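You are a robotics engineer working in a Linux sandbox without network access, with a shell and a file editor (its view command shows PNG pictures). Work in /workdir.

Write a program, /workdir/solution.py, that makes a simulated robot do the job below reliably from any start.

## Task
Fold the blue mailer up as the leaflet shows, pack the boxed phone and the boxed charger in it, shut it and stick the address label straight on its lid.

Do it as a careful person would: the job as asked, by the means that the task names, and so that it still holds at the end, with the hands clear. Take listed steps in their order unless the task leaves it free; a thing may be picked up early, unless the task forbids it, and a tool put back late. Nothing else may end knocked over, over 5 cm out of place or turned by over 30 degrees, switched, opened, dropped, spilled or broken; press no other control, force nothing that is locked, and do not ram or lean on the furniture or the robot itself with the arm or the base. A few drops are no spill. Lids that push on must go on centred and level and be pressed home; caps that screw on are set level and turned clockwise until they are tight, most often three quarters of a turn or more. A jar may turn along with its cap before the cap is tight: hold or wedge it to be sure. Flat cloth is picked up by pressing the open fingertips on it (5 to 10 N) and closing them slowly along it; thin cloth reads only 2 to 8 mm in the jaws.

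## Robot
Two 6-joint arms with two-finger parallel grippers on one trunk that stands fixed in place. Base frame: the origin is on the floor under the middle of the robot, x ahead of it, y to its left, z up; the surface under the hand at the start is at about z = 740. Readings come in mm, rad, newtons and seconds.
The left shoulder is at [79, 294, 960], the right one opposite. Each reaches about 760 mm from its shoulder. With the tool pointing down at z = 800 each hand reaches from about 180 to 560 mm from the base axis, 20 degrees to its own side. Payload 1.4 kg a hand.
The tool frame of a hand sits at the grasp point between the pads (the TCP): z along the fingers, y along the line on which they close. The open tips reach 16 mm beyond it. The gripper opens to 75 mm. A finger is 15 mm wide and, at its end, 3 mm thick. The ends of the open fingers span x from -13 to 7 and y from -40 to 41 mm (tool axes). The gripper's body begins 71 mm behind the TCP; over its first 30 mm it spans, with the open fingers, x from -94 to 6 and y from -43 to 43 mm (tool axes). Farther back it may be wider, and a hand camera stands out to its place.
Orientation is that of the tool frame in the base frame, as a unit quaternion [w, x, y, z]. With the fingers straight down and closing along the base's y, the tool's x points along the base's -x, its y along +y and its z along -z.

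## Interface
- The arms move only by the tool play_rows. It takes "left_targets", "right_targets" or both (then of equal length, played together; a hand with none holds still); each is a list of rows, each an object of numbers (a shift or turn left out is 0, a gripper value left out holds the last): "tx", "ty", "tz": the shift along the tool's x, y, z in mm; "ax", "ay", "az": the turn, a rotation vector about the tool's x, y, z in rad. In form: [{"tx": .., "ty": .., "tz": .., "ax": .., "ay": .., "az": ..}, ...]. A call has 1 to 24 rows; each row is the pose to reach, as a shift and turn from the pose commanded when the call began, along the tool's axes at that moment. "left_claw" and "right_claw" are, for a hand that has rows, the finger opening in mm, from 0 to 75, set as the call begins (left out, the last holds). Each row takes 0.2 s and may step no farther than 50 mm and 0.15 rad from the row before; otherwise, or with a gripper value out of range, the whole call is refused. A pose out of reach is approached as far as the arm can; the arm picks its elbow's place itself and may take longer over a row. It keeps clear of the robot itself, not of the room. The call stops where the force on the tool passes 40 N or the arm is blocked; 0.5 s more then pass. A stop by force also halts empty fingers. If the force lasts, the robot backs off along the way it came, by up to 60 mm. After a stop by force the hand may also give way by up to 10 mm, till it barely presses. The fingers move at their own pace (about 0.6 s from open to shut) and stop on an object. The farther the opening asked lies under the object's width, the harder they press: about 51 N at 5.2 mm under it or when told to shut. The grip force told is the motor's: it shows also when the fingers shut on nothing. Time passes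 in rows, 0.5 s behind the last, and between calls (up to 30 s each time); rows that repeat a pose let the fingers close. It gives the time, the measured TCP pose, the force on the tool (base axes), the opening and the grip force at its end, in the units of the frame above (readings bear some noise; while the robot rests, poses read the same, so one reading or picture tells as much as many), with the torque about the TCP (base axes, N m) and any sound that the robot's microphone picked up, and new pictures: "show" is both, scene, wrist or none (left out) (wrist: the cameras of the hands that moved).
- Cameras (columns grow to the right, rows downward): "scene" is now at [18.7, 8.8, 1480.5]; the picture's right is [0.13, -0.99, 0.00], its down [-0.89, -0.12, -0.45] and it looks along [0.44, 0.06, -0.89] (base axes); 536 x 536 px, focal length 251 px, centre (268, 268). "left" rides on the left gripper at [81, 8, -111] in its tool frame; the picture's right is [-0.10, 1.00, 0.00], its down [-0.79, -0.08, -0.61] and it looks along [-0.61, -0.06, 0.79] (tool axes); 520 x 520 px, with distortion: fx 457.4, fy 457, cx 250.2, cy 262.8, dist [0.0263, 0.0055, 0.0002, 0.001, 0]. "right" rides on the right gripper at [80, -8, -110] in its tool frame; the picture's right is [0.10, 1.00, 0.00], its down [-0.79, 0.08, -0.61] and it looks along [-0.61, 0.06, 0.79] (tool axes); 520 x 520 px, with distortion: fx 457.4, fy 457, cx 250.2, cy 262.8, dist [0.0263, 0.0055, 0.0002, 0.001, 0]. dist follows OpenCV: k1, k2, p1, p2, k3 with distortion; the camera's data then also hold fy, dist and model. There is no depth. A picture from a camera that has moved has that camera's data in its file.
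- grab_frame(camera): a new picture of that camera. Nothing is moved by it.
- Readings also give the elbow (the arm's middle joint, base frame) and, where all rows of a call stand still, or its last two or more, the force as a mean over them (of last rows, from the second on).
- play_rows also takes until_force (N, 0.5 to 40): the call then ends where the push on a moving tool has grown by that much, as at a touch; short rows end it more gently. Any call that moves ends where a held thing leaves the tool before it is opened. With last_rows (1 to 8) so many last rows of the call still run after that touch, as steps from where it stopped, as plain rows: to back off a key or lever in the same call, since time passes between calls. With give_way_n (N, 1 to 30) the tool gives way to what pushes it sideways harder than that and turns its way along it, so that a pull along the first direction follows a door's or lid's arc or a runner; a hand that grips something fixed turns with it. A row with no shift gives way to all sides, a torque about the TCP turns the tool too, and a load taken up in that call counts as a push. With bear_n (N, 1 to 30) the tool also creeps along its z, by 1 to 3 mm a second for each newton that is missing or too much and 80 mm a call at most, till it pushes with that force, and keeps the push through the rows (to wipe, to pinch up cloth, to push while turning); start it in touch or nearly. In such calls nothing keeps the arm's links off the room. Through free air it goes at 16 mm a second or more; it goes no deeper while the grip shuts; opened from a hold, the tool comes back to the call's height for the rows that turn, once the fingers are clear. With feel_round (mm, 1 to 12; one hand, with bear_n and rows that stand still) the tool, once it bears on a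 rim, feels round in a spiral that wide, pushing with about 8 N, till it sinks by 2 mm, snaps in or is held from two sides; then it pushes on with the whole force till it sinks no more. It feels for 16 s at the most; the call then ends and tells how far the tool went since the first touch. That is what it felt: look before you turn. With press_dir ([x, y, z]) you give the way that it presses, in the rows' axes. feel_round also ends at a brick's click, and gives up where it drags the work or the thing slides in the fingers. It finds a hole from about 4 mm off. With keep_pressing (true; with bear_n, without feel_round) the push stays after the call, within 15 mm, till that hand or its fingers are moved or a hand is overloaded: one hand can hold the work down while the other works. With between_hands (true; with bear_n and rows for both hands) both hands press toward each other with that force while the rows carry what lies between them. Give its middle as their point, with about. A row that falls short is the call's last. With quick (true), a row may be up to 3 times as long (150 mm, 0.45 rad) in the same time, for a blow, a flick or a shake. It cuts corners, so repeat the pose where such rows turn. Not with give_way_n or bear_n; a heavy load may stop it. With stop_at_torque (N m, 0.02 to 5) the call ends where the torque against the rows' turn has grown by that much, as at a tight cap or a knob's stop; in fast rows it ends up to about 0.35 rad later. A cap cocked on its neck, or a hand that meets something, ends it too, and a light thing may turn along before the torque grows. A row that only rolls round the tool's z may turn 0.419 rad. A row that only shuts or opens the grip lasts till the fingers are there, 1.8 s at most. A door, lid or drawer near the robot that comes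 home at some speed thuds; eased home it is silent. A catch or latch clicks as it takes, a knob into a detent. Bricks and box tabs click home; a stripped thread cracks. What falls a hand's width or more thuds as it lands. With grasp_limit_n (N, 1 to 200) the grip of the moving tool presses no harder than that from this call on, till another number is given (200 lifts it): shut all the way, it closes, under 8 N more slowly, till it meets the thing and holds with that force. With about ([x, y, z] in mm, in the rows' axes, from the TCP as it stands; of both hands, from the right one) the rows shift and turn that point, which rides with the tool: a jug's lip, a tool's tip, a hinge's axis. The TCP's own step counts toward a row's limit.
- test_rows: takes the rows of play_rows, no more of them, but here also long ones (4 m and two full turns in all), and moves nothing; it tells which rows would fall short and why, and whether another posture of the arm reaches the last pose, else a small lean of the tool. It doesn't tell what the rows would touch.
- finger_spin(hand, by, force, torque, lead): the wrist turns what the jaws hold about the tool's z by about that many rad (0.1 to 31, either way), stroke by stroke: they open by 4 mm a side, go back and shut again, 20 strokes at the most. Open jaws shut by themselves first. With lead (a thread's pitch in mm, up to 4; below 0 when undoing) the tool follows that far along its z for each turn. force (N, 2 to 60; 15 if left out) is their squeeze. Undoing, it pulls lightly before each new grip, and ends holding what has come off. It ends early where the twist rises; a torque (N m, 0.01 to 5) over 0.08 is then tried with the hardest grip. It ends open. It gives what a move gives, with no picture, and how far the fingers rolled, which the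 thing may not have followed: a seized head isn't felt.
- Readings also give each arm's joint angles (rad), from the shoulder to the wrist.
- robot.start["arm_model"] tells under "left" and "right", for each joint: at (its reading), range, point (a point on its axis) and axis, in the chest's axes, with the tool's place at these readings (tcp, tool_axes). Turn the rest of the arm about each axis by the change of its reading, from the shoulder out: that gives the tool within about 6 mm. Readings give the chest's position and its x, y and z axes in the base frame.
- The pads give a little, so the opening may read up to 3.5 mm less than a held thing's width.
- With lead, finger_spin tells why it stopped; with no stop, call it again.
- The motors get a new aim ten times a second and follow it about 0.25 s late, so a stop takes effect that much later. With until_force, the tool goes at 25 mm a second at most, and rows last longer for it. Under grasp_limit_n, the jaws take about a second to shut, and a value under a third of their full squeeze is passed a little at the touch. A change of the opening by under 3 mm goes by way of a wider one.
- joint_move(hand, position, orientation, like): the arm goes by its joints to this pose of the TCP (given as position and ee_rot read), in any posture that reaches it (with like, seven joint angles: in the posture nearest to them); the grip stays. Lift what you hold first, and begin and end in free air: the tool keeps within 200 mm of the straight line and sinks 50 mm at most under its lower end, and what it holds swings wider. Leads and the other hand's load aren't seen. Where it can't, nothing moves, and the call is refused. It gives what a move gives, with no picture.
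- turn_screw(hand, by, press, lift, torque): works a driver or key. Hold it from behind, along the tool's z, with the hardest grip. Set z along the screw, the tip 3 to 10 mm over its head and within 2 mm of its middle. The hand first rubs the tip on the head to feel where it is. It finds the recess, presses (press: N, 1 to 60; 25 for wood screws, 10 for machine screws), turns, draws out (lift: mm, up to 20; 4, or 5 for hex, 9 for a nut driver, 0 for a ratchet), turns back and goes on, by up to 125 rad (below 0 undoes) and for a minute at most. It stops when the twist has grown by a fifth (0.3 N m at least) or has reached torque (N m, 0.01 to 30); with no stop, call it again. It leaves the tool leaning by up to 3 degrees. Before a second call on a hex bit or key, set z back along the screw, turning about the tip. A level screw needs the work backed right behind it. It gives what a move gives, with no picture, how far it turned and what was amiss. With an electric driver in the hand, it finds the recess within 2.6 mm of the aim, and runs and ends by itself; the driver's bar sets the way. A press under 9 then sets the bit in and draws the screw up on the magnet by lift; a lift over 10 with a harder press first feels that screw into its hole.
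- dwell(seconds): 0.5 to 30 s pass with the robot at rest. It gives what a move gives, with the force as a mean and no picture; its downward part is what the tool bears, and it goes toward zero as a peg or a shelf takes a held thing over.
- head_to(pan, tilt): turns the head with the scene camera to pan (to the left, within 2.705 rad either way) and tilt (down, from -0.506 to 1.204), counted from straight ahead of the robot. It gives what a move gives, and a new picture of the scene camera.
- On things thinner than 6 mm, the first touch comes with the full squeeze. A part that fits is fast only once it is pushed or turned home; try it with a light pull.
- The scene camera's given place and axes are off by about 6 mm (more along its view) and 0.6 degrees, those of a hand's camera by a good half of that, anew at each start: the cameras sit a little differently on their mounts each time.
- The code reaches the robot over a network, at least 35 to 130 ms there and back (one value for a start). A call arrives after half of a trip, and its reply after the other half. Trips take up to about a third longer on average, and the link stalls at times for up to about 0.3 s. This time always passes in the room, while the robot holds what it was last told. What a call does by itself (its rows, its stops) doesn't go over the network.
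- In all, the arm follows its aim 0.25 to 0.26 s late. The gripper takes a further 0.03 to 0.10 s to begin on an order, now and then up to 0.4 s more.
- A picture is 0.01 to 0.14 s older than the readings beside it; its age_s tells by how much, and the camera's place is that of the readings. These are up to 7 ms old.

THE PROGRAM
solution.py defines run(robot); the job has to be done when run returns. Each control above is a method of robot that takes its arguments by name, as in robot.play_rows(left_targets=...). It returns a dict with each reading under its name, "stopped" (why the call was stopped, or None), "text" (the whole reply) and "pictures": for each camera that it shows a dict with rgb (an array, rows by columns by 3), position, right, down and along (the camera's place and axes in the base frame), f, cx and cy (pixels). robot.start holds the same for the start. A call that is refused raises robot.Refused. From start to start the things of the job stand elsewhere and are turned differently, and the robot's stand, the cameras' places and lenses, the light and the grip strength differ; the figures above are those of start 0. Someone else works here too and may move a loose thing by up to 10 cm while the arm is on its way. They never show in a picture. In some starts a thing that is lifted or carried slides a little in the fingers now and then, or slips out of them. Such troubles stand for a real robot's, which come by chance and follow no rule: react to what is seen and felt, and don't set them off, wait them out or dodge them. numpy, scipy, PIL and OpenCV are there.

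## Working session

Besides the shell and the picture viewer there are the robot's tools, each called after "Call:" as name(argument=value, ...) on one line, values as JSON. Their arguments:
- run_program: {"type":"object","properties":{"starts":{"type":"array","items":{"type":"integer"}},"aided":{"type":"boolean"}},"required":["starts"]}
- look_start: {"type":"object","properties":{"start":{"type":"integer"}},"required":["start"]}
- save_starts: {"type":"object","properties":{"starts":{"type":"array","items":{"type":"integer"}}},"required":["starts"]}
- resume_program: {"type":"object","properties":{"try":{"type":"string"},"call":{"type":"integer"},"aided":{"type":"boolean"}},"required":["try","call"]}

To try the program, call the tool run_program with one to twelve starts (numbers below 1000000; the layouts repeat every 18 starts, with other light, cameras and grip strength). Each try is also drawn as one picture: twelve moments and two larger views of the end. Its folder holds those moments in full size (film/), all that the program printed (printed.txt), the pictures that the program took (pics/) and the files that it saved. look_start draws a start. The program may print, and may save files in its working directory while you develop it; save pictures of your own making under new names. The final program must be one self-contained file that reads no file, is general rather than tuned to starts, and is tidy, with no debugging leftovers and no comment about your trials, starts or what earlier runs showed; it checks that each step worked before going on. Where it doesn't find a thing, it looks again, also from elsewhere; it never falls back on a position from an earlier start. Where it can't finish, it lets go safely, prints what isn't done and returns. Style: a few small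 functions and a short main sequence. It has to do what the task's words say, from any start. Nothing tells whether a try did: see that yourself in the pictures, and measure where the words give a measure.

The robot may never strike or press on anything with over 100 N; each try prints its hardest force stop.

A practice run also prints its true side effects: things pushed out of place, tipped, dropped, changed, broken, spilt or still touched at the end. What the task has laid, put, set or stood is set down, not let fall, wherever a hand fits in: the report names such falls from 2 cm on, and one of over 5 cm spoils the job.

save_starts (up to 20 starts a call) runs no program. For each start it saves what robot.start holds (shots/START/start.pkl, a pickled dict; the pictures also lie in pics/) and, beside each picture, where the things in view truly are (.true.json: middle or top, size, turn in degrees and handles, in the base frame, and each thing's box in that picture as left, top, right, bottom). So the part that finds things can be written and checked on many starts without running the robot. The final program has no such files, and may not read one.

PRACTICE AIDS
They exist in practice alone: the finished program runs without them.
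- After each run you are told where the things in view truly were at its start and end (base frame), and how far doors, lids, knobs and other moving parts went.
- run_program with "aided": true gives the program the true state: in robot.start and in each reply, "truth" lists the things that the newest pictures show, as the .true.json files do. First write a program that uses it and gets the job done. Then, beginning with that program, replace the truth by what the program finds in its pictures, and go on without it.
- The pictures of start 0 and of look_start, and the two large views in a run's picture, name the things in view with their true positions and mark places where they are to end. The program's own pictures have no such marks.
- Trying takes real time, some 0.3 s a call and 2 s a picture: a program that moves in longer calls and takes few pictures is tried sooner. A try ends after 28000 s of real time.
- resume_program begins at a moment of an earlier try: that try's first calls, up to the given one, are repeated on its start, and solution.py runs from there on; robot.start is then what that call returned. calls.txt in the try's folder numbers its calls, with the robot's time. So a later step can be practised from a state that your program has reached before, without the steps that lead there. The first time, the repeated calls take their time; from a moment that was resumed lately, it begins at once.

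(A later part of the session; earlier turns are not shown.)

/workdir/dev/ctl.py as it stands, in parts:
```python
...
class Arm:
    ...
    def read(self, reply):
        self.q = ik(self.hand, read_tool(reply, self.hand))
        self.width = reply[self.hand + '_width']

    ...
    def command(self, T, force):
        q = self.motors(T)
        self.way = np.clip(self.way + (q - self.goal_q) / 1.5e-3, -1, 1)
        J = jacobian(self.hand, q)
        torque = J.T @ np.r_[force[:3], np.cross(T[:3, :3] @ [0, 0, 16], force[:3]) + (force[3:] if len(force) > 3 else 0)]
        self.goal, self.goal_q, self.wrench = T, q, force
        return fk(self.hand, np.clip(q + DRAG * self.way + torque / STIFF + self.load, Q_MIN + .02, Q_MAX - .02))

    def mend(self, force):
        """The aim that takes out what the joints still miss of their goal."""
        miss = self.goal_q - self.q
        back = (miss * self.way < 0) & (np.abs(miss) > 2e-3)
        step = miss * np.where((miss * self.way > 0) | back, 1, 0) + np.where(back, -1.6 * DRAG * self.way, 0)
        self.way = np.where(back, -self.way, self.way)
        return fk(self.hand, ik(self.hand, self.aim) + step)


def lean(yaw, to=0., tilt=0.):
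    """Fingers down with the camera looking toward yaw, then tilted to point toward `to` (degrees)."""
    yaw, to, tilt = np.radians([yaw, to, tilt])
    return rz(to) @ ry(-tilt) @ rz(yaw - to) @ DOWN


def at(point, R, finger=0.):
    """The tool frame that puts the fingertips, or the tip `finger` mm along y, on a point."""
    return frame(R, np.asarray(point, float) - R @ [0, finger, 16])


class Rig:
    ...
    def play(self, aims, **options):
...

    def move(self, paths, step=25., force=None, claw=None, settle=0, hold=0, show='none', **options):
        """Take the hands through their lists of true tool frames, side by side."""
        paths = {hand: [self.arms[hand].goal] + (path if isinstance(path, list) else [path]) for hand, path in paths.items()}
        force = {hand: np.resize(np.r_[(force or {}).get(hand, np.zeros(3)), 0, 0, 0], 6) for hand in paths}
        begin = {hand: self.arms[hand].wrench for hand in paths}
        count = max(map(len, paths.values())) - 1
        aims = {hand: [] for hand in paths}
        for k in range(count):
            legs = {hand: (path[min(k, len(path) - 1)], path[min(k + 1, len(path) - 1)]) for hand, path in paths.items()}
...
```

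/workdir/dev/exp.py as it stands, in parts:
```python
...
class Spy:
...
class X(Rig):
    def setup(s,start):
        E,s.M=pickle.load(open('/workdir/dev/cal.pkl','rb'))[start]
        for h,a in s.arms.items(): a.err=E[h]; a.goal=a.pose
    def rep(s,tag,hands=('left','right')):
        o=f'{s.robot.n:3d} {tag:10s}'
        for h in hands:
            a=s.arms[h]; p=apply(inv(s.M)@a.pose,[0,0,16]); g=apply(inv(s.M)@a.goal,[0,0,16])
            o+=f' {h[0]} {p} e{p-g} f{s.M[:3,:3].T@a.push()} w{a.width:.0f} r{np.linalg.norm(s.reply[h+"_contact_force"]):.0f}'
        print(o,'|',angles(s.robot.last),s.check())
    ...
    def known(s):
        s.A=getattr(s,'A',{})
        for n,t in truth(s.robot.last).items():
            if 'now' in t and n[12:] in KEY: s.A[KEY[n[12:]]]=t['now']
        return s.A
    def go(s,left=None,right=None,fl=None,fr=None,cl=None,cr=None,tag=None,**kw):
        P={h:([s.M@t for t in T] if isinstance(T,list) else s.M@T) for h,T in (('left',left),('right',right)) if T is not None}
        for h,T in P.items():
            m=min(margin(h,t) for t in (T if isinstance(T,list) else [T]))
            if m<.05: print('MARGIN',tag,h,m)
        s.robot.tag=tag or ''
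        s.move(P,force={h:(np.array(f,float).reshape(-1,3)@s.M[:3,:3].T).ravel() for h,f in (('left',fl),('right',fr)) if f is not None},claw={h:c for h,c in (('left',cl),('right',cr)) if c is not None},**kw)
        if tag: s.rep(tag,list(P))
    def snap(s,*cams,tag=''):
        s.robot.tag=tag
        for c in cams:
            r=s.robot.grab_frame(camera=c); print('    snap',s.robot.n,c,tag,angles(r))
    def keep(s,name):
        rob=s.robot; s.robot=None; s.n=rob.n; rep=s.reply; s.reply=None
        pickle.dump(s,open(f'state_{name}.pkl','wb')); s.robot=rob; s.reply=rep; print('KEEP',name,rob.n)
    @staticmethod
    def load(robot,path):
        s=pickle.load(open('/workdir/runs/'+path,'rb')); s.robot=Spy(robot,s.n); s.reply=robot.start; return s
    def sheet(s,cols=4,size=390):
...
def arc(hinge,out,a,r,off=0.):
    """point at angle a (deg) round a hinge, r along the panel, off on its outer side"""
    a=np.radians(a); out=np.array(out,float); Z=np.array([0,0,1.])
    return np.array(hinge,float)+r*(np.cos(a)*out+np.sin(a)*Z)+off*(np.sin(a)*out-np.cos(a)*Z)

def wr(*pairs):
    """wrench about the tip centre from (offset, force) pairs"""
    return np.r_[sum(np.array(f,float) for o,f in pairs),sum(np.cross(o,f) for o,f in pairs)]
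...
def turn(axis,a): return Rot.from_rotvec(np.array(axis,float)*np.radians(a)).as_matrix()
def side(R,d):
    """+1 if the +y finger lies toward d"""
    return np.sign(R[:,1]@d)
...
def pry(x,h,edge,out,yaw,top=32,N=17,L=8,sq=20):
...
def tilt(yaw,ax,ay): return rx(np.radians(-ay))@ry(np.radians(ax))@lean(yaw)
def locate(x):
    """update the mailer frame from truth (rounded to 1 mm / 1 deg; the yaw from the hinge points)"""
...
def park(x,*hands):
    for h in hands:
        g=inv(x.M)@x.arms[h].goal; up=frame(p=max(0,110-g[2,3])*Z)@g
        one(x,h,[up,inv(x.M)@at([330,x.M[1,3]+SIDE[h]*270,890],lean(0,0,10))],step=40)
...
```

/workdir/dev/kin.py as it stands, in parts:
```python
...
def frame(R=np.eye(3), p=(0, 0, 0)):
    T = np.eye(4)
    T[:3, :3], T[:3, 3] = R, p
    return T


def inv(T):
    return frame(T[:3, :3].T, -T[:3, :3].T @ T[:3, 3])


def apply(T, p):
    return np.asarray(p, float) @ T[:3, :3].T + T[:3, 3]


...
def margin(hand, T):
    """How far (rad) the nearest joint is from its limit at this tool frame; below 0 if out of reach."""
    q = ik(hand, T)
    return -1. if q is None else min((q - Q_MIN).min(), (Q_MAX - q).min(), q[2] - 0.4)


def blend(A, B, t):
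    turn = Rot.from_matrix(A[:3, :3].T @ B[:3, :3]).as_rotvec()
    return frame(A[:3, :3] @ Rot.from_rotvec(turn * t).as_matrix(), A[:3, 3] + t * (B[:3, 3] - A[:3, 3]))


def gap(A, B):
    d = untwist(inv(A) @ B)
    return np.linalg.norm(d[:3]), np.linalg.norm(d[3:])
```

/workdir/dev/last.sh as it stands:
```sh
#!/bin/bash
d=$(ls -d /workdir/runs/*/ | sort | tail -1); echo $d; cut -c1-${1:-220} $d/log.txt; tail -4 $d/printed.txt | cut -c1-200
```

```bash
cd /workdir/dev; python - <<'E'
import re
s=open('ctl.py').read()
old=s[s.index("    def move(self"):]
new='''    def move(self, paths, step=25., claw=None, settle=0, hold=0, show='none', **options):
        """Take the hands through their lists of (true tool frame, wrench), side by side."""
        paths = {hand: [(self.arms[hand].goal, self.arms[hand].wrench)] + path for hand, path in paths.items()}
        aims = {hand: [] for hand in paths}
        last = {hand: self.arms[hand].aim for hand in paths}
        for k in range(max(map(len, paths.values())) - 1):
            legs = {hand: (path[min(k, len(path) - 1)], path[min(k + 1, len(path) - 1)]) for hand, path in paths.items()}
            n = int(np.ceil(max(1, *(max(gap(A, B)[0] / step, gap(A, B)[1] / min(.11, step / 100), np.linalg.norm((g - f)[:3]) / 7)
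                                     for (A, f), (B, g) in legs.values()))))
            for t in np.arange(1, n + 1) / n:
                new = {hand: self.arms[hand].command(blend(A, B, t), f + (g - f) * t) for hand, ((A, f), (B, g)) in legs.items()}
                m = int(np.ceil(max(1, *(max(d / 45, a / .14) for d, a in (gap(last[hand], new[hand]) for hand in new)))))
                for hand in new:
                    aims[hand] += [blend(last[hand], new[hand], (i + 1) / m) for i in range(m)]
                last = new
        for hand in aims:
            aims[hand] += [last[hand]] * hold
        count = len(next(iter(aims.values())))
        claws = {hand + '_claw': float(width) for hand, width in (claw or {}).items()}
        for k in range(0, count, 24):
            self.play({hand: path[k:k + 24] for hand, path in aims.items()}, show=show if k + 24 >= count and not settle else 'none', **claws, **options)
            claws = {}
        for k in range(settle):
            self.play({hand: [self.arms[hand].mend()] for hand in paths}, show=show if k == settle - 1 else 'none')
'''
s=s.replace(old,new).replace("def mend(self, force):","def mend(self):")
open('ctl.py','w').write(s)
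s=open('exp.py').read()
old=s[s.index("    def go(s"):s.index("    def snap(")]
new='''    def go(s,left=None,right=None,fl=None,fr=None,cl=None,cr=None,tag=None,**kw):
        """poses: T, (T,f) or lists of these, in the mailer frame; fl/fr ramp over plain T's"""
        P={}
        for h,T,f in (('left',left,fl),('right',right,fr)):
            if T is None: continue
            T=T if isinstance(T,list) else [T]; six=lambda f:np.resize(np.r_[(np.array(f,float).reshape(-1,3)@s.M[:3,:3].T).ravel(),0,0,0],6)
            f0=s.arms[h].wrench; f1=six(f if f is not None else [0,0,0])
            P[h]=[(s.M@t[0],six(t[1])) if isinstance(t,tuple) else (s.M@t,f0+(f1-f0)*(i+1)/len(T)) for i,t in enumerate(T)]
            m=min(margin(h,t[0]) for t in P[h])
            if m<.05: print('MARGIN',tag,h,m)
        s.robot.tag=tag or ''
        s.move(P,claw={h:c for h,c in (('left',cl),('right',cr)) if c is not None},**kw)
        if tag: s.rep(tag,list(P))
    def two(s,sd,a=None,b=None,ca=None,cb=None,**kw):
        """a: poses of the hand on side sd, written as for the left; b: the other hand"""
        if sd>0: s.go(left=a,right=b,cl=ca,cr=cb,**kw)
        else: s.go(right=mirror(a),left=mirror(b),cr=ca,cl=cb,**kw)
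'''
s=s.replace(old,new)
s+='''
FLIP=np.diag([1.,-1,1,1])
def mirror(w):
    if w is None: return None
    if isinstance(w,list): return [mirror(t) for t in w]
    if isinstance(w,tuple): return (FLIP@w[0]@FLIP,np.resize(np.r_[w[1],0,0,0],6)*[1,-1,1,-1,1,-1])
    return FLIP@w@FLIP
HAND={1:'left',-1:'right'}
def here(x,sd,other=False):
    """the goal of the hand on side sd (or of the other), in the left convention"""
    g=inv(x.M)@x.arms[HAND[-sd if other else sd]].goal
    return g if sd>0 else mirror(g)
def up(T,z): return frame(p=z*Z)@T
def pin2(x,sd,p,R,N=18,high=70,other=True,c=0):
    p=np.array(p,float); k='b' if other else 'a'; go=lambda w,**kw:x.two(sd,**{k:w},**kw)
    g=here(x,sd,other)
    go([up(g,max(0,high+30-g[2,3])),at(p+high*Z,R)],**{'c'+k:c},step=35)
    go(at(p+8*Z,R),step=15,settle=1)
    go([(at(p-1*Z,R),[0,0,0]),(at(p,R),[0,0,-N])],step=4,tag='pin')
'''
open('exp.py','w').write(s)
E
cd ..; cat > solution.py <<'E'
import sys; sys.path.insert(0,'/workdir/dev')
from exp import *
def BW(a,f=1.):
    I=lambda v:np.interp(a,[22,45,70,95,115,130,150,172],v)
    T=at(arc([51.6,62,1.5],[1,0,0],a,I([105,105,100,100,95,95,95,95]),4),tilt(0,I([-10,-8,0,5,8,8,5,0]),I([55,55,52,45,35,28,20,15])))
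    return (T,f*arc([0,0,0],[1,0,0],a,-I([0,1,1.5,2,2.5,3,2,0]),-I([1,3.5,4,4,4,4,4,4])))
def run(robot):
    x=X(Spy(robot)); x.setup('start0')
    x.go(left=at([0,150,100],lean(-80)),right=at([-50,-220,120],lean(0)),cl=75,cr=0)
    pry(x,'left',[-114.6,45,0],[-1,0,0],-90,top=36)
    pry(x,'left',[113,106,0],[1,0,0],-90,top=55,N=15,L=8,sq=30)
    locate(x); x.keep('pried')
    s=-1; H=tilt(90,-32,-10); P=np.array([-33,15,3.])
    pin2(x,s,P,H)
    out=frame(p=[0,95,0])@BW(12)[0]
    x.two(s,[up(out,70),out],step=30,tag='beside')
    x.two(s,BW(12)[0],step=12,tag='under',show='both')
    for A in ([25,45],[70],[95],[115],[126]):
        x.two(s,[BW(a) for a in A],step=10,tag=f'B{A[-1]}',show='both' if A[-1] in(70,126) else 'none')
    x.two(s,[BW(128),BW(131),BW(138),BW(150)],[(at(P,H),[0,0,0]),at(P+[-10,0,12],H),at(P+[-35,-50,25],tilt(90,-30,-20)),at(P+[-40,-160,60],tilt(80,-15,-25))],step=22,tag='B150',show='scene')
    x.two(s,[BW(160),BW(172)],step=8,tag='B172',show='both')
    x.two(s,[BW(a,f) for a,f in ((150,.6),(130,.4),(110,.2),(90,0),(75,0))],step=12,tag='back')
    x.two(s,frame(p=[10,100,20])@BW(75)[0],tag='out',show='scene')
    park(x,'left','right'); locate(x); x.keep('back')
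    x.sheet()
E
```

```text
(no output)
```

Call:
run_program(starts=[0], aided=true)

```text
start 0: the program ran to its end; ended at 93 s after 40 calls; force stops 0; side effects: none; picture: runs/025_start0/film.png
truly, at the start (base frame, mm): blue mailer middle [376.0, 36.0, 741.0], turned -86.0 degrees; boxed phone middle [547.0, -158.0, 749.0], turned 46.0 degrees; blue mailer inside top [380.0, 37.0, 743.0], turned -86.0 degrees; boxed charger middle [366.0, -279.0, 750.0], turned 77.0 degrees; address label middle [414.0, 384.0, 815.0], turned -90.0 degrees; blue mailer left wall top middle [363.0, 196.0, 741.0], turned to -0.0 degrees (shut 90.0, open 0.0); blue mailer left outer wall middle [366.0, 161.0, 741.0], turned to -0.0 degrees (shut 90.0, open 0.0); blue mailer left inner wall middle [360.0, 229.0, 741.0], turned to -0.0 degrees (shut 90.0, open 0.0); blue mailer left front ear middle [286.0, 142.0, 741.0], turned to -0.0 degrees (shut 90.0, open 0.0); blue mailer left back ear middle [448.0, 155.0, 741.0], turned to 0.0 degrees (shut 90.0, open 0.0); blue mailer front wall middle [293.0, 30.0, 741.0], turned to 0.0 degrees (shut 90.0, open 0.0); blue mailer right front ear middle [303.0, -82.0, 741.0], turned to -0.0 degrees (shut 90.0, open 0.0); blue mailer back wall middle [459.0, 43.0, 741.0], turned to -0.0 degrees (shut 90.0, open 0.0); blue mailer left lid wing middle [531.0, 154.0, 741.0], turned to 0.0 degrees (shut 90.0, open 0.0); label feeder middle [457.0, 384.0, 777.0], turned -90.0 degrees; blue mailer right inner wall middle [391.0, -157.0, 741.0], turned to -0.0 degrees (shut 90.0, open 0.0)
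truly, at the end (base frame, mm): blue mailer middle [341.0, 48.0, 742.0], turned -89.0 degrees; boxed phone middle [546.0, -154.0, 749.0], turned 45.0 degrees; blue mailer inside top [345.0, 48.0, 743.0], turned -89.0 degrees; boxed charger middle [366.0, -279.0, 750.0], turned 77.0 degrees; address label middle [414.0, 384.0, 815.0], turned -90.0 degrees; blue mailer left inner wall middle [337.0, 242.0, 742.0], turned to -0.0 degrees (shut 90.0, open 0.0); blue mailer right inner wall middle [344.0, -145.0, 742.0], turned to 0.0 degrees (shut 90.0, open 0.0); blue mailer left wall top middle [337.0, 208.0, 742.0], turned to 0.1 degrees (shut 90.0, open 0.0); label feeder middle [457.0, 384.0, 777.0], turned -90.0 degrees; blue mailer right wall top middle [344.0, -111.0, 742.0], turned to -0.0 degrees (shut 90.0, open 0.0); blue mailer left outer wall middle [338.0, 173.0, 742.0], turned to 0.0 degrees (shut 90.0, open 0.0); blue mailer left front ear middle [258.0, 159.0, 749.0], turned to 0.0 degrees (shut 90.0, open 0.0); blue mailer right outer wall middle [343.0, -77.0, 742.0], turned to -0.0 degrees (shut 90.0, open 0.0); blue mailer left back ear middle [420.0, 162.0, 742.0], turned to 0.1 degrees (shut 90.0, open 0.0); blue mailer right front ear middle [262.0, -66.0, 749.0], turned to -0.0 degrees (shut 90.0, open 0.0); blue mailer right back ear middle [424.0, -63.0, 742.0], turned to 0.0 degrees (shut 90.0, open 0.0)
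truly, parts that move: blue mailer left wall top turns from 90 (shut) to 0 (open) degrees: -0 at the start, -0 to 0.1 on the way, 0.1 at the end; blue mailer left outer wall turns from 90 (shut) to 0 (open) degrees: -0 at the start, -0 to 0.1 on the way, 0 at the end; blue mailer left inner wall turns from 90 (shut) to 0 (open) degrees: -0 at the start, -0 to -0 on the way, -0 at the end; blue mailer left front ear turns from 90 (shut) to 0 (open) degrees: -0 at the start, -0 to -0 on the way, 0 at the end; blue mailer left back ear turns from 90 (shut) to 0 (open) degrees: 0 at the start, 0 to 0.1 on the way, 0.1 at the end; blue mailer front wall turns from 90 (shut) to 0 (open) degrees: 0 at the start, 0 to 38.3 on the way, 13.8 at the end; blue mailer right front ear turns from 90 (shut) to 0 (open) degrees: -0 at the start, -0 to -0 on the way, -0 at the end; blue mailer back wall turns from 90 (shut) to 0 (open) degrees: -0 at the start, -0 to -0 on the way, -0 at the end
```

```bash
cd /workdir; dev/last.sh 260
```

```text
/workdir/runs/025_start0/
  6 pin        l [-83.4  41.5   1.2] e[-1.9 -3.5  0.4] f[ -0.5   0.2 -18.1] w75 r15 | M[376, 36, 741] 4 t0  
  7 close      l [-86.1  42.2   1.1] e[-8.1 -2.8  0.2] f[  0.2   0.5 -18.6] w59 r19 | M[374, 36, 742] 5 t0  
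  8 crack      l [-84.1  42.    8.7] e[ 1.4 -0.1 -0.5] f[ -3.5  -0.9 -16.6] w59 r20 | M[374, 36, 741] 5 t0 F=14 
  9 pried      l [-75.1  42.4  18.3] e[ 4.   0.5 -2.2] f[  0.9  -1.2 -14.8] w59 r23 | M[374, 36, 741] 5 t0 F=38 
 11 off        l [-93.   41.2  79.4] e[-1.4 -0.7 -0.1] f[0.2 0.1 0.5] w75 r6 | M[373, 36, 742] 5 t0 F=14 
 16 pin        l [ 81.8 103.6  -0.4] e[ 1.8 -2.4 -1.1] f[ -0.1   0.  -13.5] w75 r14 | M[375, 36, 742] 4 t0  
 17 close      l [ 89.3 101.1   1.2] e[12.9 -4.9  0.3] f[ -1.1   0.  -12.5] w0 r14 | M[362, 34, 742] 3 t0  
 18 crack      l [ 88.7 100.5   1.6] e[-0.6 -0.6 -1.4] f[  1.6   0.2 -12.1] w0 r12 | M[362, 34, 742] 3 t0  
 19 pried      l [84.8 99.5 -0.9] e[-3.8 -1.  -3.9] f[ -3.3   0.7 -16.3] w0 r19 | M[362, 34, 742] 3 t0  l.fing~back:0 l.fing~back ear+:1 l.fing~table:3 l.body~base:1 l.body~table:4
 21 off        l [124.4 100.9  79.4] e[-0.7  0.4 -0. ] f[-0.1 -0.1 -0.9] w75 r11 | M[362, 34, 742] 3 t0  
    located 22 [362.4  34. ] 3.4 M[362, 34, 742] 3 t0 
KEEP pried 22
 26 pin        l [-36.2 -15.9   0.7] e[-3.2 -0.9 -2.3] f[ -0.1   0.4 -17.1] w0 r15 | M[362, 34, 741] 3 t0 F=14 
 27 beside     r [ 155.6 -155.4   21.3] e[0.4 1.6 1.9] f[ 0.2 -0.6  0.5] w0 r7 | M[362, 34, 741] 3 t0 F=14 
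 28 under      r [156.1 -59.4  21.5] e[1.  2.6 2.1] f[-0.2 -0.4 -0.1] w0 r3 | M[362, 34, 741] 3 t0 F=14 
 29 B45        r [112.  -55.5  74.4] e[-16.7   6.5   1.5] f[-0.7 -0.6  0.6] w0 r4 | M[362, 34, 741] 3 t0 F=14 
 30 B70        r [ 65.1 -57.3  92.4] e[-24.5   4.7  -1.7] f[-0.3 -0.5 -0.2] w0 r3 | M[362, 34, 741] 3 t0 F=14 
 31 B95        r [ 21.5 -65.3  90.3] e[-25.4  -3.3 -11.2] f[ 0.2  0.2 -0.5] w0 r2 | M[362, 34, 741] 3 t0 F=14 
 32 B115       r [ -3.1 -70.7  73.3] e[-18.2  -8.7 -16. ] f[-0.2  0.1 -0.6] w0 r11 | M[362, 34, 741] 3 t0 F=14 
 33 B126       r [-11.4 -71.3  63.9] e[-10.4  -9.3 -16.8] f[-0.1  0.6 -1.6] w0 r10 | M[362, 34, 741] 3 t0 F=14 
 34 B150       l [-72.  145.5  63.2] e[1.  0.5 0.2] f[-1.9  1.1  4.1] w0 r5 r [-34.9 -69.5  40.1] e[ -6.2  -7.5 -12.4] f[ 0.3 -0.4 -0.1] w0 r7 | M[341, 48, 742] 1 t0 F=14 
 35 B172       r [-51.9 -70.5   7.8] e[ -9.9  -8.5 -10.9] f[ 0.1 -0.1 -0.3] w0 r2 | M[341, 48, 742] 1 t0 F=14 
 36 back       r [ 82.8 -64.1  94.9] e[ 1.4 -2.1 -2.2] f[0.4 0.6 0.4] w0 r11 | M[341, 48, 742] 1 t0 F=14 
 37 out        r [  90.2 -163.9  116.1] e[-1.1 -1.9 -1. ] f[-0.1 -0.1  0.9] w0 r9 | M[341, 48, 742] 1 t0 F=14 
    located 40 [340.7  48.3] 1.0 M[341, 48, 742] 1 t0 
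KEEP back 40
```

```bash
cd /workdir; cat >> dev/exp.py <<'E'
def pry2(x,sd,edge,out,yaw,top=32,N=17,L=8,sq=20,side_tilt=0):
    out=np.array(out,float); axis=np.cross(out,Z); p=np.array(edge,float)-70.5*out+3*Z; h=HAND[sd]; go=lambda w,c=None,**kw:x.two(sd,w,ca=c,**kw)
    R=lambda a:turn(axis,a)@lean(yaw)@ry(np.radians(side_tilt)); sg=side(R(0),-out)
    def F(a,l):
        j=R(a)[:,1]*sg*34
        return wr((j,[0,0,-N-l]),(-j,turn(axis,a)@[0,0,l]))
    def inner():
        T=inv(x.M)@x.arms[h].pose; T=T if sd>0 else mirror(T); w=x.arms[h].width
        return np.r_[apply(T,[0,sg*w/2,16])[:2],3],sg*w/2
    g=here(x,sd); T=at(p,R(-3.5),sg*37.5)
    go([up(g,max(0,100-g[2,3])),up(T,60)],75,step=35)
    go(up(T,7),step=15,settle=1)
    go([(up(T,-2),[0,0,0]),(T,F(0,-6))],step=4,tag='pin')
    go((at(p,R(-3.5),sg*34),F(0,-6)),46,grasp_limit_n=sq,hold=5,tag='close')
    p,f=inner()
    go([(at(p,R(3),f),F(3,L/3)),(at(p,R(12),f),F(12,L))],step=6,tag='crack')
    p,f=inner()
    go((at(p,R(top),f),F(top,L*.8)),step=6,tag='pried')
    go(at(p,R(top),f),75)
    go([at(p+12*Z+6*out,R(top),sg*37),at(p+70*Z,R(min(top,20)),sg*37)],tag='off',grasp_limit_n=200)
E
python - <<'E'
s=open('/workdir/solution.py').read()
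s=s.replace("pry(x,'left',[-114.6,45,0],[-1,0,0],-90,top=36)","pry2(x,1,[-114.6,45,0],[-1,0,0],-90,top=36); locate(x)").replace("pry(x,'left',[113,106,0],[1,0,0],-90,top=55,N=15,L=8,sq=30)","pry2(x,1,[111.3,108,0],[1,0,0],-90,top=55,N=15,L=8,sq=30)")
s=s.replace("    s=-1;","    if x.known().get('back',0)<5: return\n    s=-1;")
open('/workdir/solution.py','w').write(s)
E
```

```text
(no output)
```

Call:
run_program(starts=[0], aided=true)

```text
start 0: the program ran to its end; ended at 41 s after 21 calls; force stops 0; side effects: none; picture: runs/026_start0/film.png
truly, at the start (base frame, mm): blue mailer middle [376.0, 36.0, 741.0], turned -86.0 degrees; boxed phone middle [547.0, -158.0, 749.0], turned 46.0 degrees; blue mailer inside top [380.0, 37.0, 743.0], turned -86.0 degrees; boxed charger middle [366.0, -279.0, 750.0], turned 77.0 degrees; address label middle [414.0, 384.0, 815.0], turned -90.0 degrees; blue mailer left wall top middle [363.0, 196.0, 741.0], turned to -0.0 degrees (shut 90.0, open 0.0); blue mailer left outer wall middle [366.0, 161.0, 741.0], turned to -0.0 degrees (shut 90.0, open 0.0); blue mailer left inner wall middle [360.0, 229.0, 741.0], turned to -0.0 degrees (shut 90.0, open 0.0); blue mailer left front ear middle [286.0, 142.0, 741.0], turned to -0.0 degrees (shut 90.0, open 0.0); blue mailer left back ear middle [448.0, 155.0, 741.0], turned to 0.0 degrees (shut 90.0, open 0.0); blue mailer front wall middle [293.0, 30.0, 741.0], turned to 0.0 degrees (shut 90.0, open 0.0); blue mailer right front ear middle [303.0, -82.0, 741.0], turned to -0.0 degrees (shut 90.0, open 0.0); blue mailer back wall middle [459.0, 43.0, 741.0], turned to -0.0 degrees (shut 90.0, open 0.0); blue mailer left lid wing middle [531.0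, 154.0, 741.0], turned to 0.0 degrees (shut 90.0, open 0.0); label feeder middle [457.0, 384.0, 777.0], turned -90.0 degrees; blue mailer right inner wall middle [391.0, -157.0, 741.0], turned to -0.0 degrees (shut 90.0, open 0.0)
truly, at the end (base frame, mm): blue mailer middle [368.0, 36.0, 742.0], turned -87.0 degrees; boxed phone middle [547.0, -158.0, 749.0], turned 46.0 degrees; blue mailer inside top [372.0, 36.0, 743.0], turned -87.0 degrees; boxed charger middle [366.0, -279.0, 750.0], turned 77.0 degrees; address label middle [414.0, 384.0, 815.0], turned -90.0 degrees; blue mailer left back ear middle [443.0, 153.0, 741.0], turned to 0.0 degrees (shut 90.0, open 0.0); blue mailer left lid wing middle [526.0, 151.0, 742.0], turned to 0.0 degrees (shut 90.0, open 0.0); blue mailer left outer wall middle [361.0, 161.0, 742.0], turned to 0.2 degrees (shut 90.0, open 0.0); blue mailer right inner wall middle [380.0, -157.0, 742.0], turned to 0.0 degrees (shut 90.0, open 0.0); blue mailer back wall middle [451.0, 41.0, 741.0], turned to 0.1 degrees (shut 90.0, open 0.0); blue mailer left wall top middle [359.0, 196.0, 742.0], turned to 0.3 degrees (shut 90.0, open 0.0); blue mailer right wall top middle [378.0, -123.0, 742.0], turned to 0.0 degrees (shut 90.0, open 0.0); blue mailer left inner wall middle [357.0, 230.0, 742.0], turned to 0.1 degrees (shut 90.0, open 0.0); blue mailer lid middle [532.0, 46.0, 742.0], turned to 0.1 degrees (shut 90.0, open 0.0); blue mailer right outer wall middle [376.0, -89.0, 742.0], turned to 0.0 degrees (shut 90.0, open 0.0); blue mailer right front ear middle [294.0, -81.0, 749.0], turned to 0.0 degrees (shut 90.0, open 0.0)
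truly, parts that move: blue mailer left wall top turns from 90 (shut) to 0 (open) degrees: -0 at the start, -0 to 0.3 on the way, 0.3 at the end; blue mailer left outer wall turns from 90 (shut) to 0 (open) degrees: -0 at the start, -0 to 0.2 on the way, 0.2 at the end; blue mailer left inner wall turns from 90 (shut) to 0 (open) degrees: -0 at the start, -0 to 0.1 on the way, 0.1 at the end; blue mailer left front ear turns from 90 (shut) to 0 (open) degrees: -0 at the start, -0 to -0 on the way, 0 at the end; blue mailer left back ear turns from 90 (shut) to 0 (open) degrees: 0 at the start, 0 to 0 on the way, 0 at the end; blue mailer front wall turns from 90 (shut) to 0 (open) degrees: 0 at the start, 0 to 38.2 on the way, 14 at the end; blue mailer right front ear turns from 90 (shut) to 0 (open) degrees: -0 at the start, -0 to -0 on the way, 0 at the end; blue mailer back wall turns from 90 (shut) to 0 (open) degrees: -0 at the start, -0 to 0.1 on the way, 0.1 at the end
```

```bash
cd /workdir; dev/last.sh 260
```

```text
/workdir/runs/026_start0/
  5 pin        l [-82.3  42.2   1.2] e[-0.7 -2.8  0.5] f[ -0.4   0.1 -17.5] w74 r15 | M[376, 36, 741] 4 t0  
  6 close      l [-84.2  42.3   0.8] e[-6.1 -2.7 -0.1] f[  0.1   0.4 -18.4] w62 r19 | M[375, 36, 742] 5 t0  
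  7 crack      l [-83.6  42.    8.9] e[-0.  -0.3 -0.6] f[ -3.3  -0.8 -16.7] w59 r18 | M[375, 36, 741] 5 t0 F=15 
  8 pried      l [-74.5  42.6  18.7] e[ 4.2  0.7 -1.6] f[  0.8  -1.3 -14.8] w59 r23 | M[375, 36, 741] 5 t0 F=38 
 10 off        l [-90.4  40.8  82.6] e[-0.8 -1.2 -3.1] f[ 0.3 -0.   1.4] w75 r9 | M[374, 37, 742] 5 t0 F=14 
    located 11 [374.   36.8] 4.5 M[374, 37, 742] 5 t0 F=14
 15 pin        l [ 78.8 105.7   0.2] e[ 0.6 -2.3 -0.5] f[  0.2   0.1 -15.1] w74 r13 | M[374, 37, 742] 5 t0  
 16 close      l [ 83.5 103.8   0.6] e[ 8.8 -4.2 -0.3] f[ -0.6  -0.  -13.4] w48 r12 | M[368, 36, 742] 3 t0  
 17 crack      l [ 81.6 103.8   7.1] e[-1.4 -0.2 -0.9] f[  1.5   0.2 -11.7] w46 r13 | M[368, 36, 742] 3 t0  
 18 pried      l [ 67.6 103.2  19. ] e[-4.7 -0.6 -2.9] f[ -2.6   0.8 -16.2] w45 r21 | M[368, 36, 742] 3 t0  l.fing~base:2 l.fing~outer+:2
 20 off        l [ 93.2 104.7  84.2] e[-0.5  0.9 -1.4] f[ 0.3 -0.1 -1.3] w75 r10 | M[368, 36, 742] 3 t0  
    located 21 [368.4  36. ] 3.4 M[368, 36, 742] 3 t0 
KEEP pried 21
```

```bash
cd /workdir; python - <<'E'
s=open('/workdir/dev/exp.py').read()
s=s.replace("sq=20,side_tilt=0):","sq=20,side_tilt=0,show='none'):").replace("go=lambda w,c=None,**kw:x.two(sd,w,ca=c,**kw)","go=lambda w,c=None,**kw:x.two(sd,w,ca=c,show=show if kw.get('tag') else 'none',**kw)").replace("go(up(T,7),step=15,settle=1)","go(up(T,7),step=15,settle=1,tag='over')")
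open('/workdir/dev/exp.py','w').write(s)
s=open('/workdir/solution.py').read()
s=s.replace("top=36); locate(x)","top=36); locate(x); x.keep('front')").replace("L=8,sq=30)","L=8,sq=30,show='wrist')").replace("<5: return","<5: return x.sheet(cols=3,size=520)")
open('/workdir/solution.py','w').write(s)
E
```

```text
(no output)
```

Call:
run_program(starts=[0], aided=true)

```text
start 0: the program ran to its end; ended at 44 s after 21 calls; force stops 0; side effects: none; picture: runs/027_start0/film.png
truly, at the start (base frame, mm): blue mailer middle [376.0, 36.0, 741.0], turned -86.0 degrees; boxed phone middle [547.0, -158.0, 749.0], turned 46.0 degrees; blue mailer inside top [380.0, 37.0, 743.0], turned -86.0 degrees; boxed charger middle [366.0, -279.0, 750.0], turned 77.0 degrees; address label middle [414.0, 384.0, 815.0], turned -90.0 degrees; blue mailer left wall top middle [363.0, 196.0, 741.0], turned to -0.0 degrees (shut 90.0, open 0.0); blue mailer left outer wall middle [366.0, 161.0, 741.0], turned to -0.0 degrees (shut 90.0, open 0.0); blue mailer left inner wall middle [360.0, 229.0, 741.0], turned to -0.0 degrees (shut 90.0, open 0.0); blue mailer left front ear middle [286.0, 142.0, 741.0], turned to -0.0 degrees (shut 90.0, open 0.0); blue mailer left back ear middle [448.0, 155.0, 741.0], turned to 0.0 degrees (shut 90.0, open 0.0); blue mailer front wall middle [293.0, 30.0, 741.0], turned to 0.0 degrees (shut 90.0, open 0.0); blue mailer right front ear middle [303.0, -82.0, 741.0], turned to -0.0 degrees (shut 90.0, open 0.0); blue mailer back wall middle [459.0, 43.0, 741.0], turned to -0.0 degrees (shut 90.0, open 0.0); blue mailer left lid wing middle [531.0, 154.0, 741.0], turned to 0.0 degrees (shut 90.0, open 0.0); label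 feeder middle [457.0, 384.0, 777.0], turned -90.0 degrees; blue mailer right inner wall middle [391.0, -157.0, 741.0], turned to -0.0 degrees (shut 90.0, open 0.0)
truly, at the end (base frame, mm): blue mailer middle [372.0, 37.0, 742.0], turned -87.0 degrees; boxed phone middle [547.0, -158.0, 749.0], turned 46.0 degrees; blue mailer inside top [376.0, 37.0, 743.0], turned -87.0 degrees; boxed charger middle [366.0, -279.0, 750.0], turned 77.0 degrees; blue mailer left back ear middle [447.0, 154.0, 741.0], turned to -0.0 degrees (shut 90.0, open 0.0); blue mailer left lid wing middle [530.0, 151.0, 742.0], turned to -0.0 degrees (shut 90.0, open 0.0); blue mailer left outer wall middle [365.0, 162.0, 742.0], turned to 0.1 degrees (shut 90.0, open 0.0); blue mailer left wall top middle [363.0, 196.0, 742.0], turned to 0.2 degrees (shut 90.0, open 0.0); blue mailer right inner wall middle [383.0, -157.0, 742.0], turned to 0.0 degrees (shut 90.0, open 0.0); blue mailer back wall middle [455.0, 42.0, 742.0], turned to 0.0 degrees (shut 90.0, open 0.0); blue mailer right wall top middle [381.0, -123.0, 742.0], turned to 0.0 degrees (shut 90.0, open 0.0); blue mailer left inner wall middle [361.0, 230.0, 742.0], turned to -0.0 degrees (shut 90.0, open 0.0); blue mailer lid middle [536.0, 46.0, 742.0], turned to 0.3 degrees (shut 90.0, open 0.0); blue mailer right outer wall middle [379.0, -88.0, 742.0], turned to -0.0 degrees (shut 90.0, open 0.0); blue mailer right front ear middle [298.0, -80.0, 749.0], turned to 0.1 degrees (shut 90.0, open 0.0); blue mailer left front ear middle [285.0, 145.0, 749.0], turned to 0.0 degrees (shut 90.0, open 0.0)
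truly, parts that move: blue mailer left wall top turns from 90 (shut) to 0 (open) degrees: -0 at the start, -0 to 0.2 on the way, 0.2 at the end; blue mailer left outer wall turns from 90 (shut) to 0 (open) degrees: -0 at the start, -0 to 0.2 on the way, 0.1 at the end; blue mailer left inner wall turns from 90 (shut) to 0 (open) degrees: -0 at the start, -0 to -0 on the way, -0 at the end; blue mailer left front ear turns from 90 (shut) to 0 (open) degrees: -0 at the start, -0 to -0 on the way, 0 at the end; blue mailer left back ear turns from 90 (shut) to 0 (open) degrees: 0 at the start, -0.3 to 0 on the way, -0 at the end; blue mailer front wall turns from 90 (shut) to 0 (open) degrees: 0 at the start, 0 to 37.8 on the way, 14.2 at the end; blue mailer right front ear turns from 90 (shut) to 0 (open) degrees: -0 at the start, -0 to 0.1 on the way, 0.1 at the end; blue mailer back wall turns from 90 (shut) to 0 (open) degrees: -0 at the start, -0.1 to 2.1 on the way, 0 at the end
```

```bash
cd /workdir; dev/last.sh 260
```

```text
/workdir/runs/027_start0/
  4 over       l [-83.   45.7   6.3] e[-1.4  0.7 -1.4] f[0.  0.  2.2] w75 r3 | M[376, 36, 741] 4 t0  
  5 pin        l [-83.6  42.8   0.9] e[-2.1 -2.2  0.2] f[ -0.3   0.1 -17.4] w74 r14 | M[376, 36, 741] 4 t0  
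  6 close      l [-84.3  43.1   0.9] e[-6.3 -1.9 -0. ] f[  0.2   0.3 -19. ] w62 r19 | M[374, 36, 742] 5 t0  
  7 crack      l [-83.6  43.    8.7] e[ 0.1 -0.  -0.8] f[ -3.4  -0.8 -16.6] w58 r20 | M[375, 36, 741] 5 t0 F=15 
  8 pried      l [-74.6  43.5  18.6] e[ 4.1  0.5 -1.6] f[  0.8  -1.3 -14.6] w58 r23 | M[375, 36, 741] 5 t0 F=38 
 10 off        l [-91.6  41.2  83.2] e[-1.7 -1.8 -2.4] f[0.5 0.2 0.9] w75 r6 | M[373, 37, 742] 5 t0 F=14 
    located 11 [372.6  37. ] 4.6 M[373, 37, 742] 5 t0 F=14
KEEP front 11
 14 over       l [ 76.2 109.4   6.7] e[-2.   1.4 -1. ] f[-0.2 -0.1  2.3] w75 r6 | M[373, 37, 742] 5 t0  
 15 pin        l [ 77.1 107.    0.4] e[-1.1 -1.  -0.3] f[  0.4   0.  -14.9] w75 r12 | M[373, 37, 742] 5 t0  
 16 close      l [ 82.8 105.2   1.2] e[ 8.1 -2.8  0.3] f[ -0.5  -0.1 -13.5] w48 r12 | M[369, 35, 742] 5 t0 B=2 
   ! 17 ['stopped in row 4 (left hand): the held thing left the tool; the commanded pose is now the measured one']
 17 crack      l [ 84.  107.   12.1] e[0. 0. 0.] f[-0.   0.2 -1. ] w46 r7 | M[368, 35, 742] 4 t0 Lid=1 
 18 pried      l [ 67.9 104.2  18.3] e[-6.4 -2.7 -3.6] f[  0.5   1.1 -18.1] w44 r24 | M[368, 35, 742] 4 t0 Lid=1 l.fing~base:1 l.fing~outer+:2
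 20 off        l [ 95.4 106.6  75.6] e[ -0.3  -0.2 -10. ] f[-1.2  0.2  4. ] w75 r7 | M[372, 37, 742] 3 t0  
    located 21 [371.6  37. ] 3.4 M[372, 37, 742] 3 t0 
KEEP pried 21
```

View /workdir/v/s0.png

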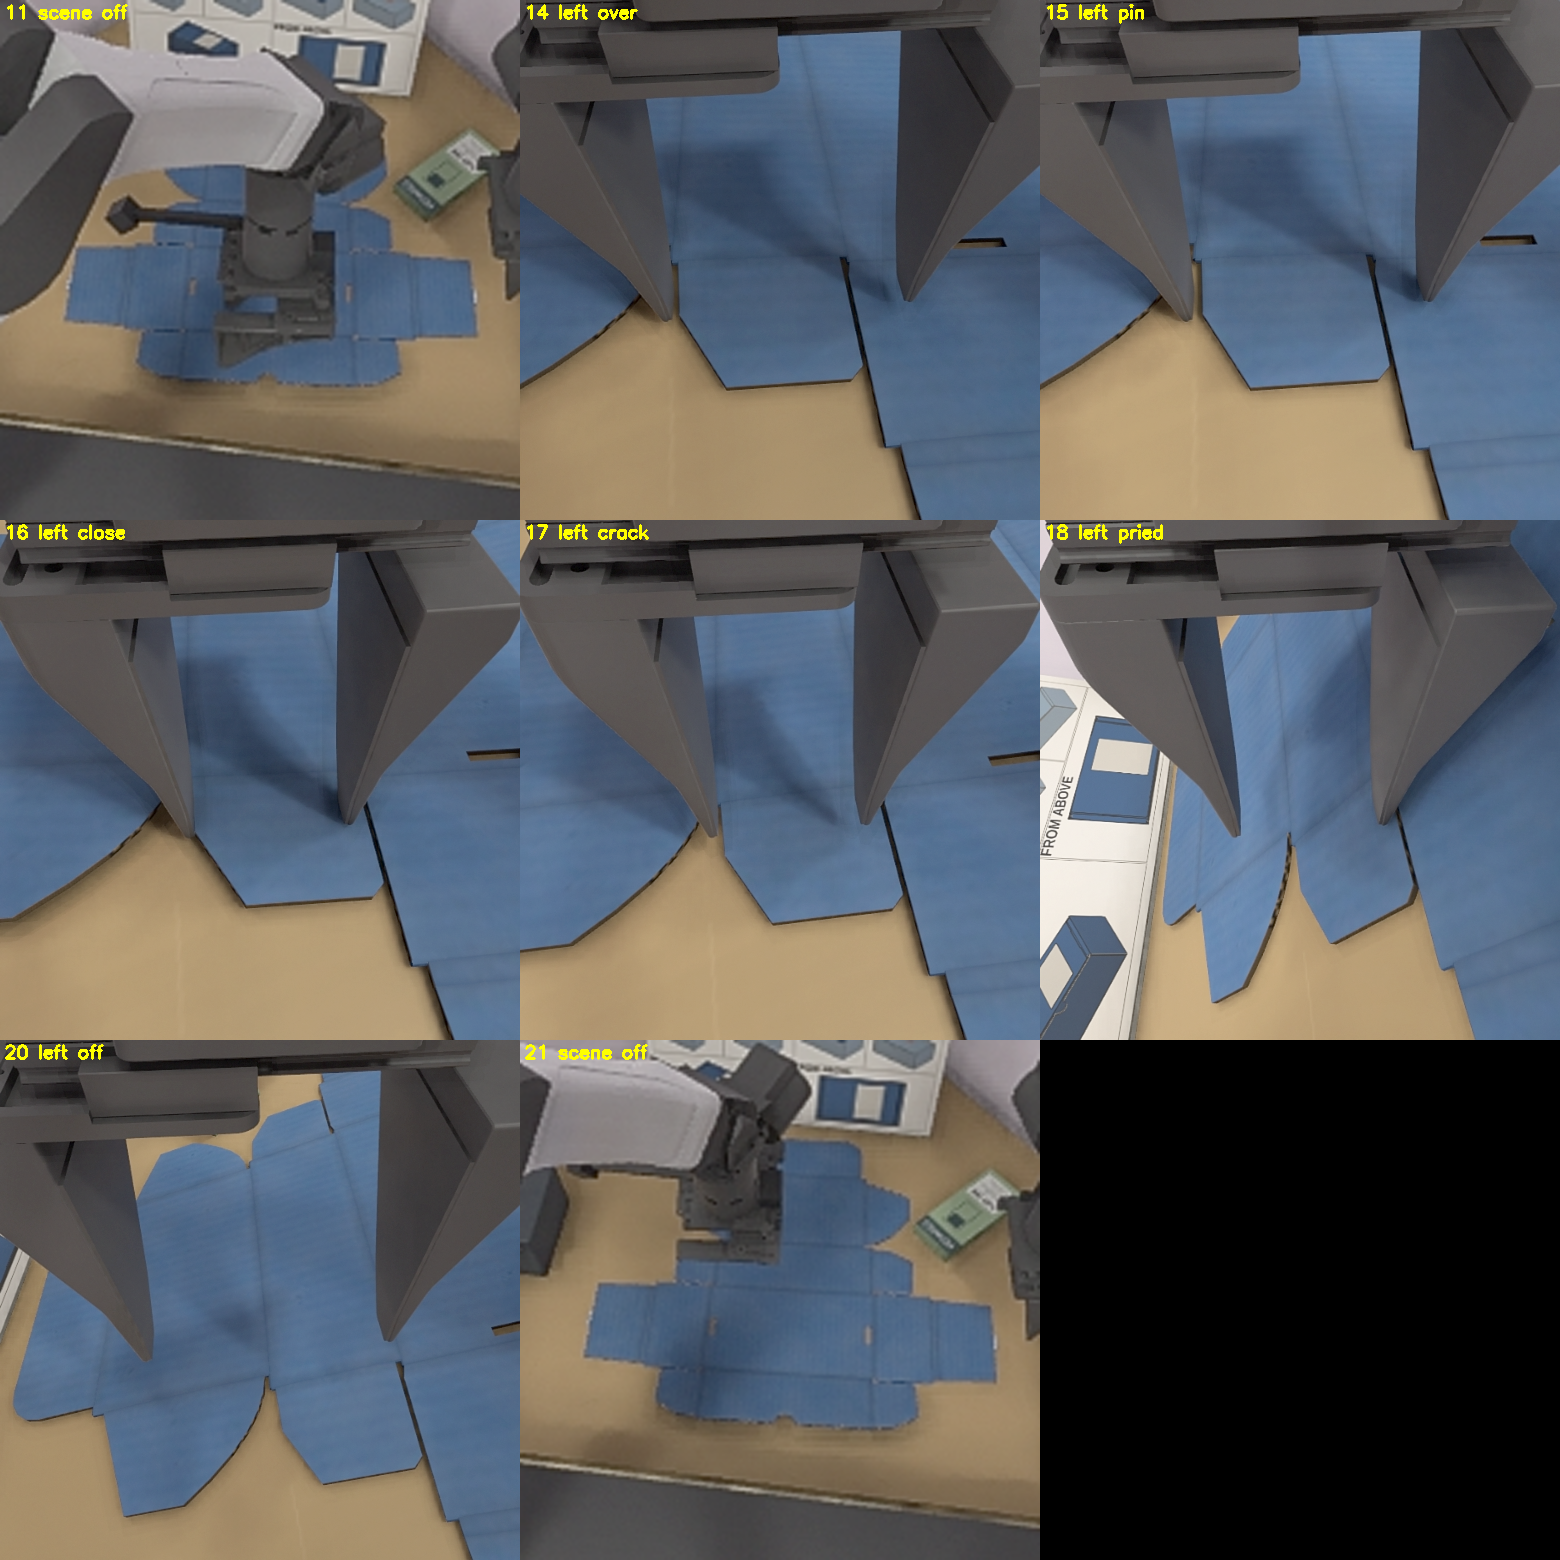

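```bash
cd /workdir; python - <<'E'
s=open('/workdir/dev/exp.py').read()
a=s.index('def pry2')
s=s[:a]+s[a:].replace("F(0,-6)","F(0,-1.5)")
open('/workdir/dev/exp.py','w').write(s)
s=open('/workdir/solution.py').read()
a=s.index("    x=X(Spy"); b=s.index("    pry2(x,1,[111")
s=s[:a]+"    x=X.load(robot,'027_start0/state_front.pkl')\n"+s[b:]
s=s.replace("N=15,L=8,sq=30,show='wrist'","N=19,L=8,sq=18")
open('/workdir/solution.py','w').write(s)
E
```

```text
(no output)
```

Call:
resume_program(try="027_start0", call=11, aided=true)

```text
start 0: the program ran to its end; ended at 45 s after 10 calls; force stops 0; side effects: none; picture: runs/028_start0/film.png
truly, at the start (base frame, mm): blue mailer middle [376.0, 36.0, 741.0], turned -86.0 degrees; boxed phone middle [547.0, -158.0, 749.0], turned 46.0 degrees; blue mailer inside top [380.0, 37.0, 743.0], turned -86.0 degrees; boxed charger middle [366.0, -279.0, 750.0], turned 77.0 degrees; address label middle [414.0, 384.0, 815.0], turned -90.0 degrees; blue mailer left wall top middle [363.0, 196.0, 741.0], turned to -0.0 degrees (shut 90.0, open 0.0); blue mailer left outer wall middle [366.0, 161.0, 741.0], turned to -0.0 degrees (shut 90.0, open 0.0); blue mailer left inner wall middle [360.0, 229.0, 741.0], turned to -0.0 degrees (shut 90.0, open 0.0); blue mailer left front ear middle [286.0, 142.0, 741.0], turned to -0.0 degrees (shut 90.0, open 0.0); blue mailer left back ear middle [448.0, 155.0, 741.0], turned to 0.0 degrees (shut 90.0, open 0.0); blue mailer front wall middle [293.0, 30.0, 741.0], turned to 0.0 degrees (shut 90.0, open 0.0); blue mailer right front ear middle [303.0, -82.0, 741.0], turned to -0.0 degrees (shut 90.0, open 0.0); blue mailer back wall middle [459.0, 43.0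, 741.0], turned to -0.0 degrees (shut 90.0, open 0.0); blue mailer left lid wing middle [531.0, 154.0, 741.0], turned to 0.0 degrees (shut 90.0, open 0.0); label feeder middle [457.0, 384.0, 777.0], turned -90.0 degrees; blue mailer right inner wall middle [391.0, -157.0, 741.0], turned to -0.0 degrees (shut 90.0, open 0.0)
truly, at the end (base frame, mm): blue mailer middle [376.0, 36.0, 742.0], turned -86.0 degrees; boxed phone middle [547.0, -158.0, 749.0], turned 46.0 degrees; blue mailer inside top [380.0, 37.0, 743.0], turned -86.0 degrees; boxed charger middle [366.0, -279.0, 750.0], turned 77.0 degrees; address label middle [414.0, 384.0, 815.0], turned -90.0 degrees; blue mailer left back ear middle [449.0, 154.0, 742.0], turned to 0.3 degrees (shut 90.0, open 0.0); blue mailer left outer wall middle [367.0, 161.0, 741.0], turned to -0.0 degrees (shut 90.0, open 0.0); blue mailer left wall top middle [364.0, 196.0, 742.0], turned to 0.3 degrees (shut 90.0, open 0.0); blue mailer left lid wing middle [532.0, 153.0, 742.0], turned to 1.1 degrees (shut 90.0, open 0.0); blue mailer right inner wall middle [389.0, -157.0, 742.0], turned to -0.0 degrees (shut 90.0, open 0.0); blue mailer back wall middle [459.0, 42.0, 742.0], turned to 0.3 degrees (shut 90.0, open 0.0); blue mailer left inner wall middle [362.0, 230.0, 742.0], turned to -0.0 degrees (shut 90.0, open 0.0); blue mailer right wall top middle [387.0, -123.0, 742.0], turned to -0.0 degrees (shut 90.0, open 0.0); blue mailer right front ear middle [303.0, -82.0, 749.0], turned to 0.0 degrees (shut 90.0, open 0.0); blue mailer right outer wall middle [384.0, -88.0, 742.0], turned to 0.0 degrees (shut 90.0, open 0.0); blue mailer lid middle [540.0, 48.0, 742.0], turned to -0.4 degrees (shut 90.0, open 0.0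)
truly, parts that move: blue mailer left wall top turns from 90 (shut) to 0 (open) degrees: -0 at the start, -0 to 0.3 on the way, 0.3 at the end; blue mailer left outer wall turns from 90 (shut) to 0 (open) degrees: -0 at the start, -0 to 0.2 on the way, -0 at the end; blue mailer left inner wall turns from 90 (shut) to 0 (open) degrees: -0 at the start, -0 to -0 on the way, -0 at the end; blue mailer left front ear turns from 90 (shut) to 0 (open) degrees: -0 at the start, -0 to -0 on the way, 0 at the end; blue mailer left back ear turns from 90 (shut) to 0 (open) degrees: 0 at the start, 0 to 0.3 on the way, 0.3 at the end; blue mailer front wall turns from 90 (shut) to 0 (open) degrees: 0 at the start, 0 to 38.1 on the way, 13.8 at the end; blue mailer right front ear turns from 90 (shut) to 0 (open) degrees: -0 at the start, -0 to -0 on the way, 0 at the end; blue mailer back wall turns from 90 (shut) to 0 (open) degrees: -0 at the start, -0.1 to 0.4 on the way, 0.3 at the end
```

```bash
cd /workdir; dev/last.sh 260
```

```text
/workdir/runs/028_start0/
 14 over       l [ 75.8 109.8   7. ] e[-2.5  1.8 -0.8] f[ 0.1 -0.2 -0. ] w75 r8 | M[374, 36, 742] 4 t0  
 15 pin        l [ 77.6 107.9   0. ] e[-0.6 -0.1 -0.7] f[  2.   -0.  -18.4] w74 r15 | M[374, 36, 742] 4 t0  
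 16 close      l [ 79.1 107.9  -0.4] e[ 4.3 -0.1 -1.3] f[  1.3  -0.3 -17.3] w70 r16 | M[375, 36, 742] 4 t0  
 17 crack      l [ 71.8 108.3   6.5] e[-6.5  0.6 -3.8] f[  2.1   0.4 -14.2] w47 r16 | M[375, 36, 742] 4 t0 lw=1 
 18 pried      l [ 57.2 106.3  18. ] e[-5.  -1.7 -4.4] f[ -2.3   0.8 -19.5] w44 r21 | M[376, 36, 742] 4 t0 lw=1 l.fing~base:1 l.fing~outer+:2
 20 off        l [ 83.4 108.9  85.1] e[ 0.   0.9 -0.5] f[-0.1 -0.1 -0.9] w75 r6 | M[376, 36, 742] 4 t0 lw=1 
    located 21 [375.6  36.1] 4.0 M[376, 36, 742] 4 t0 lw=1
KEEP pried 21
```

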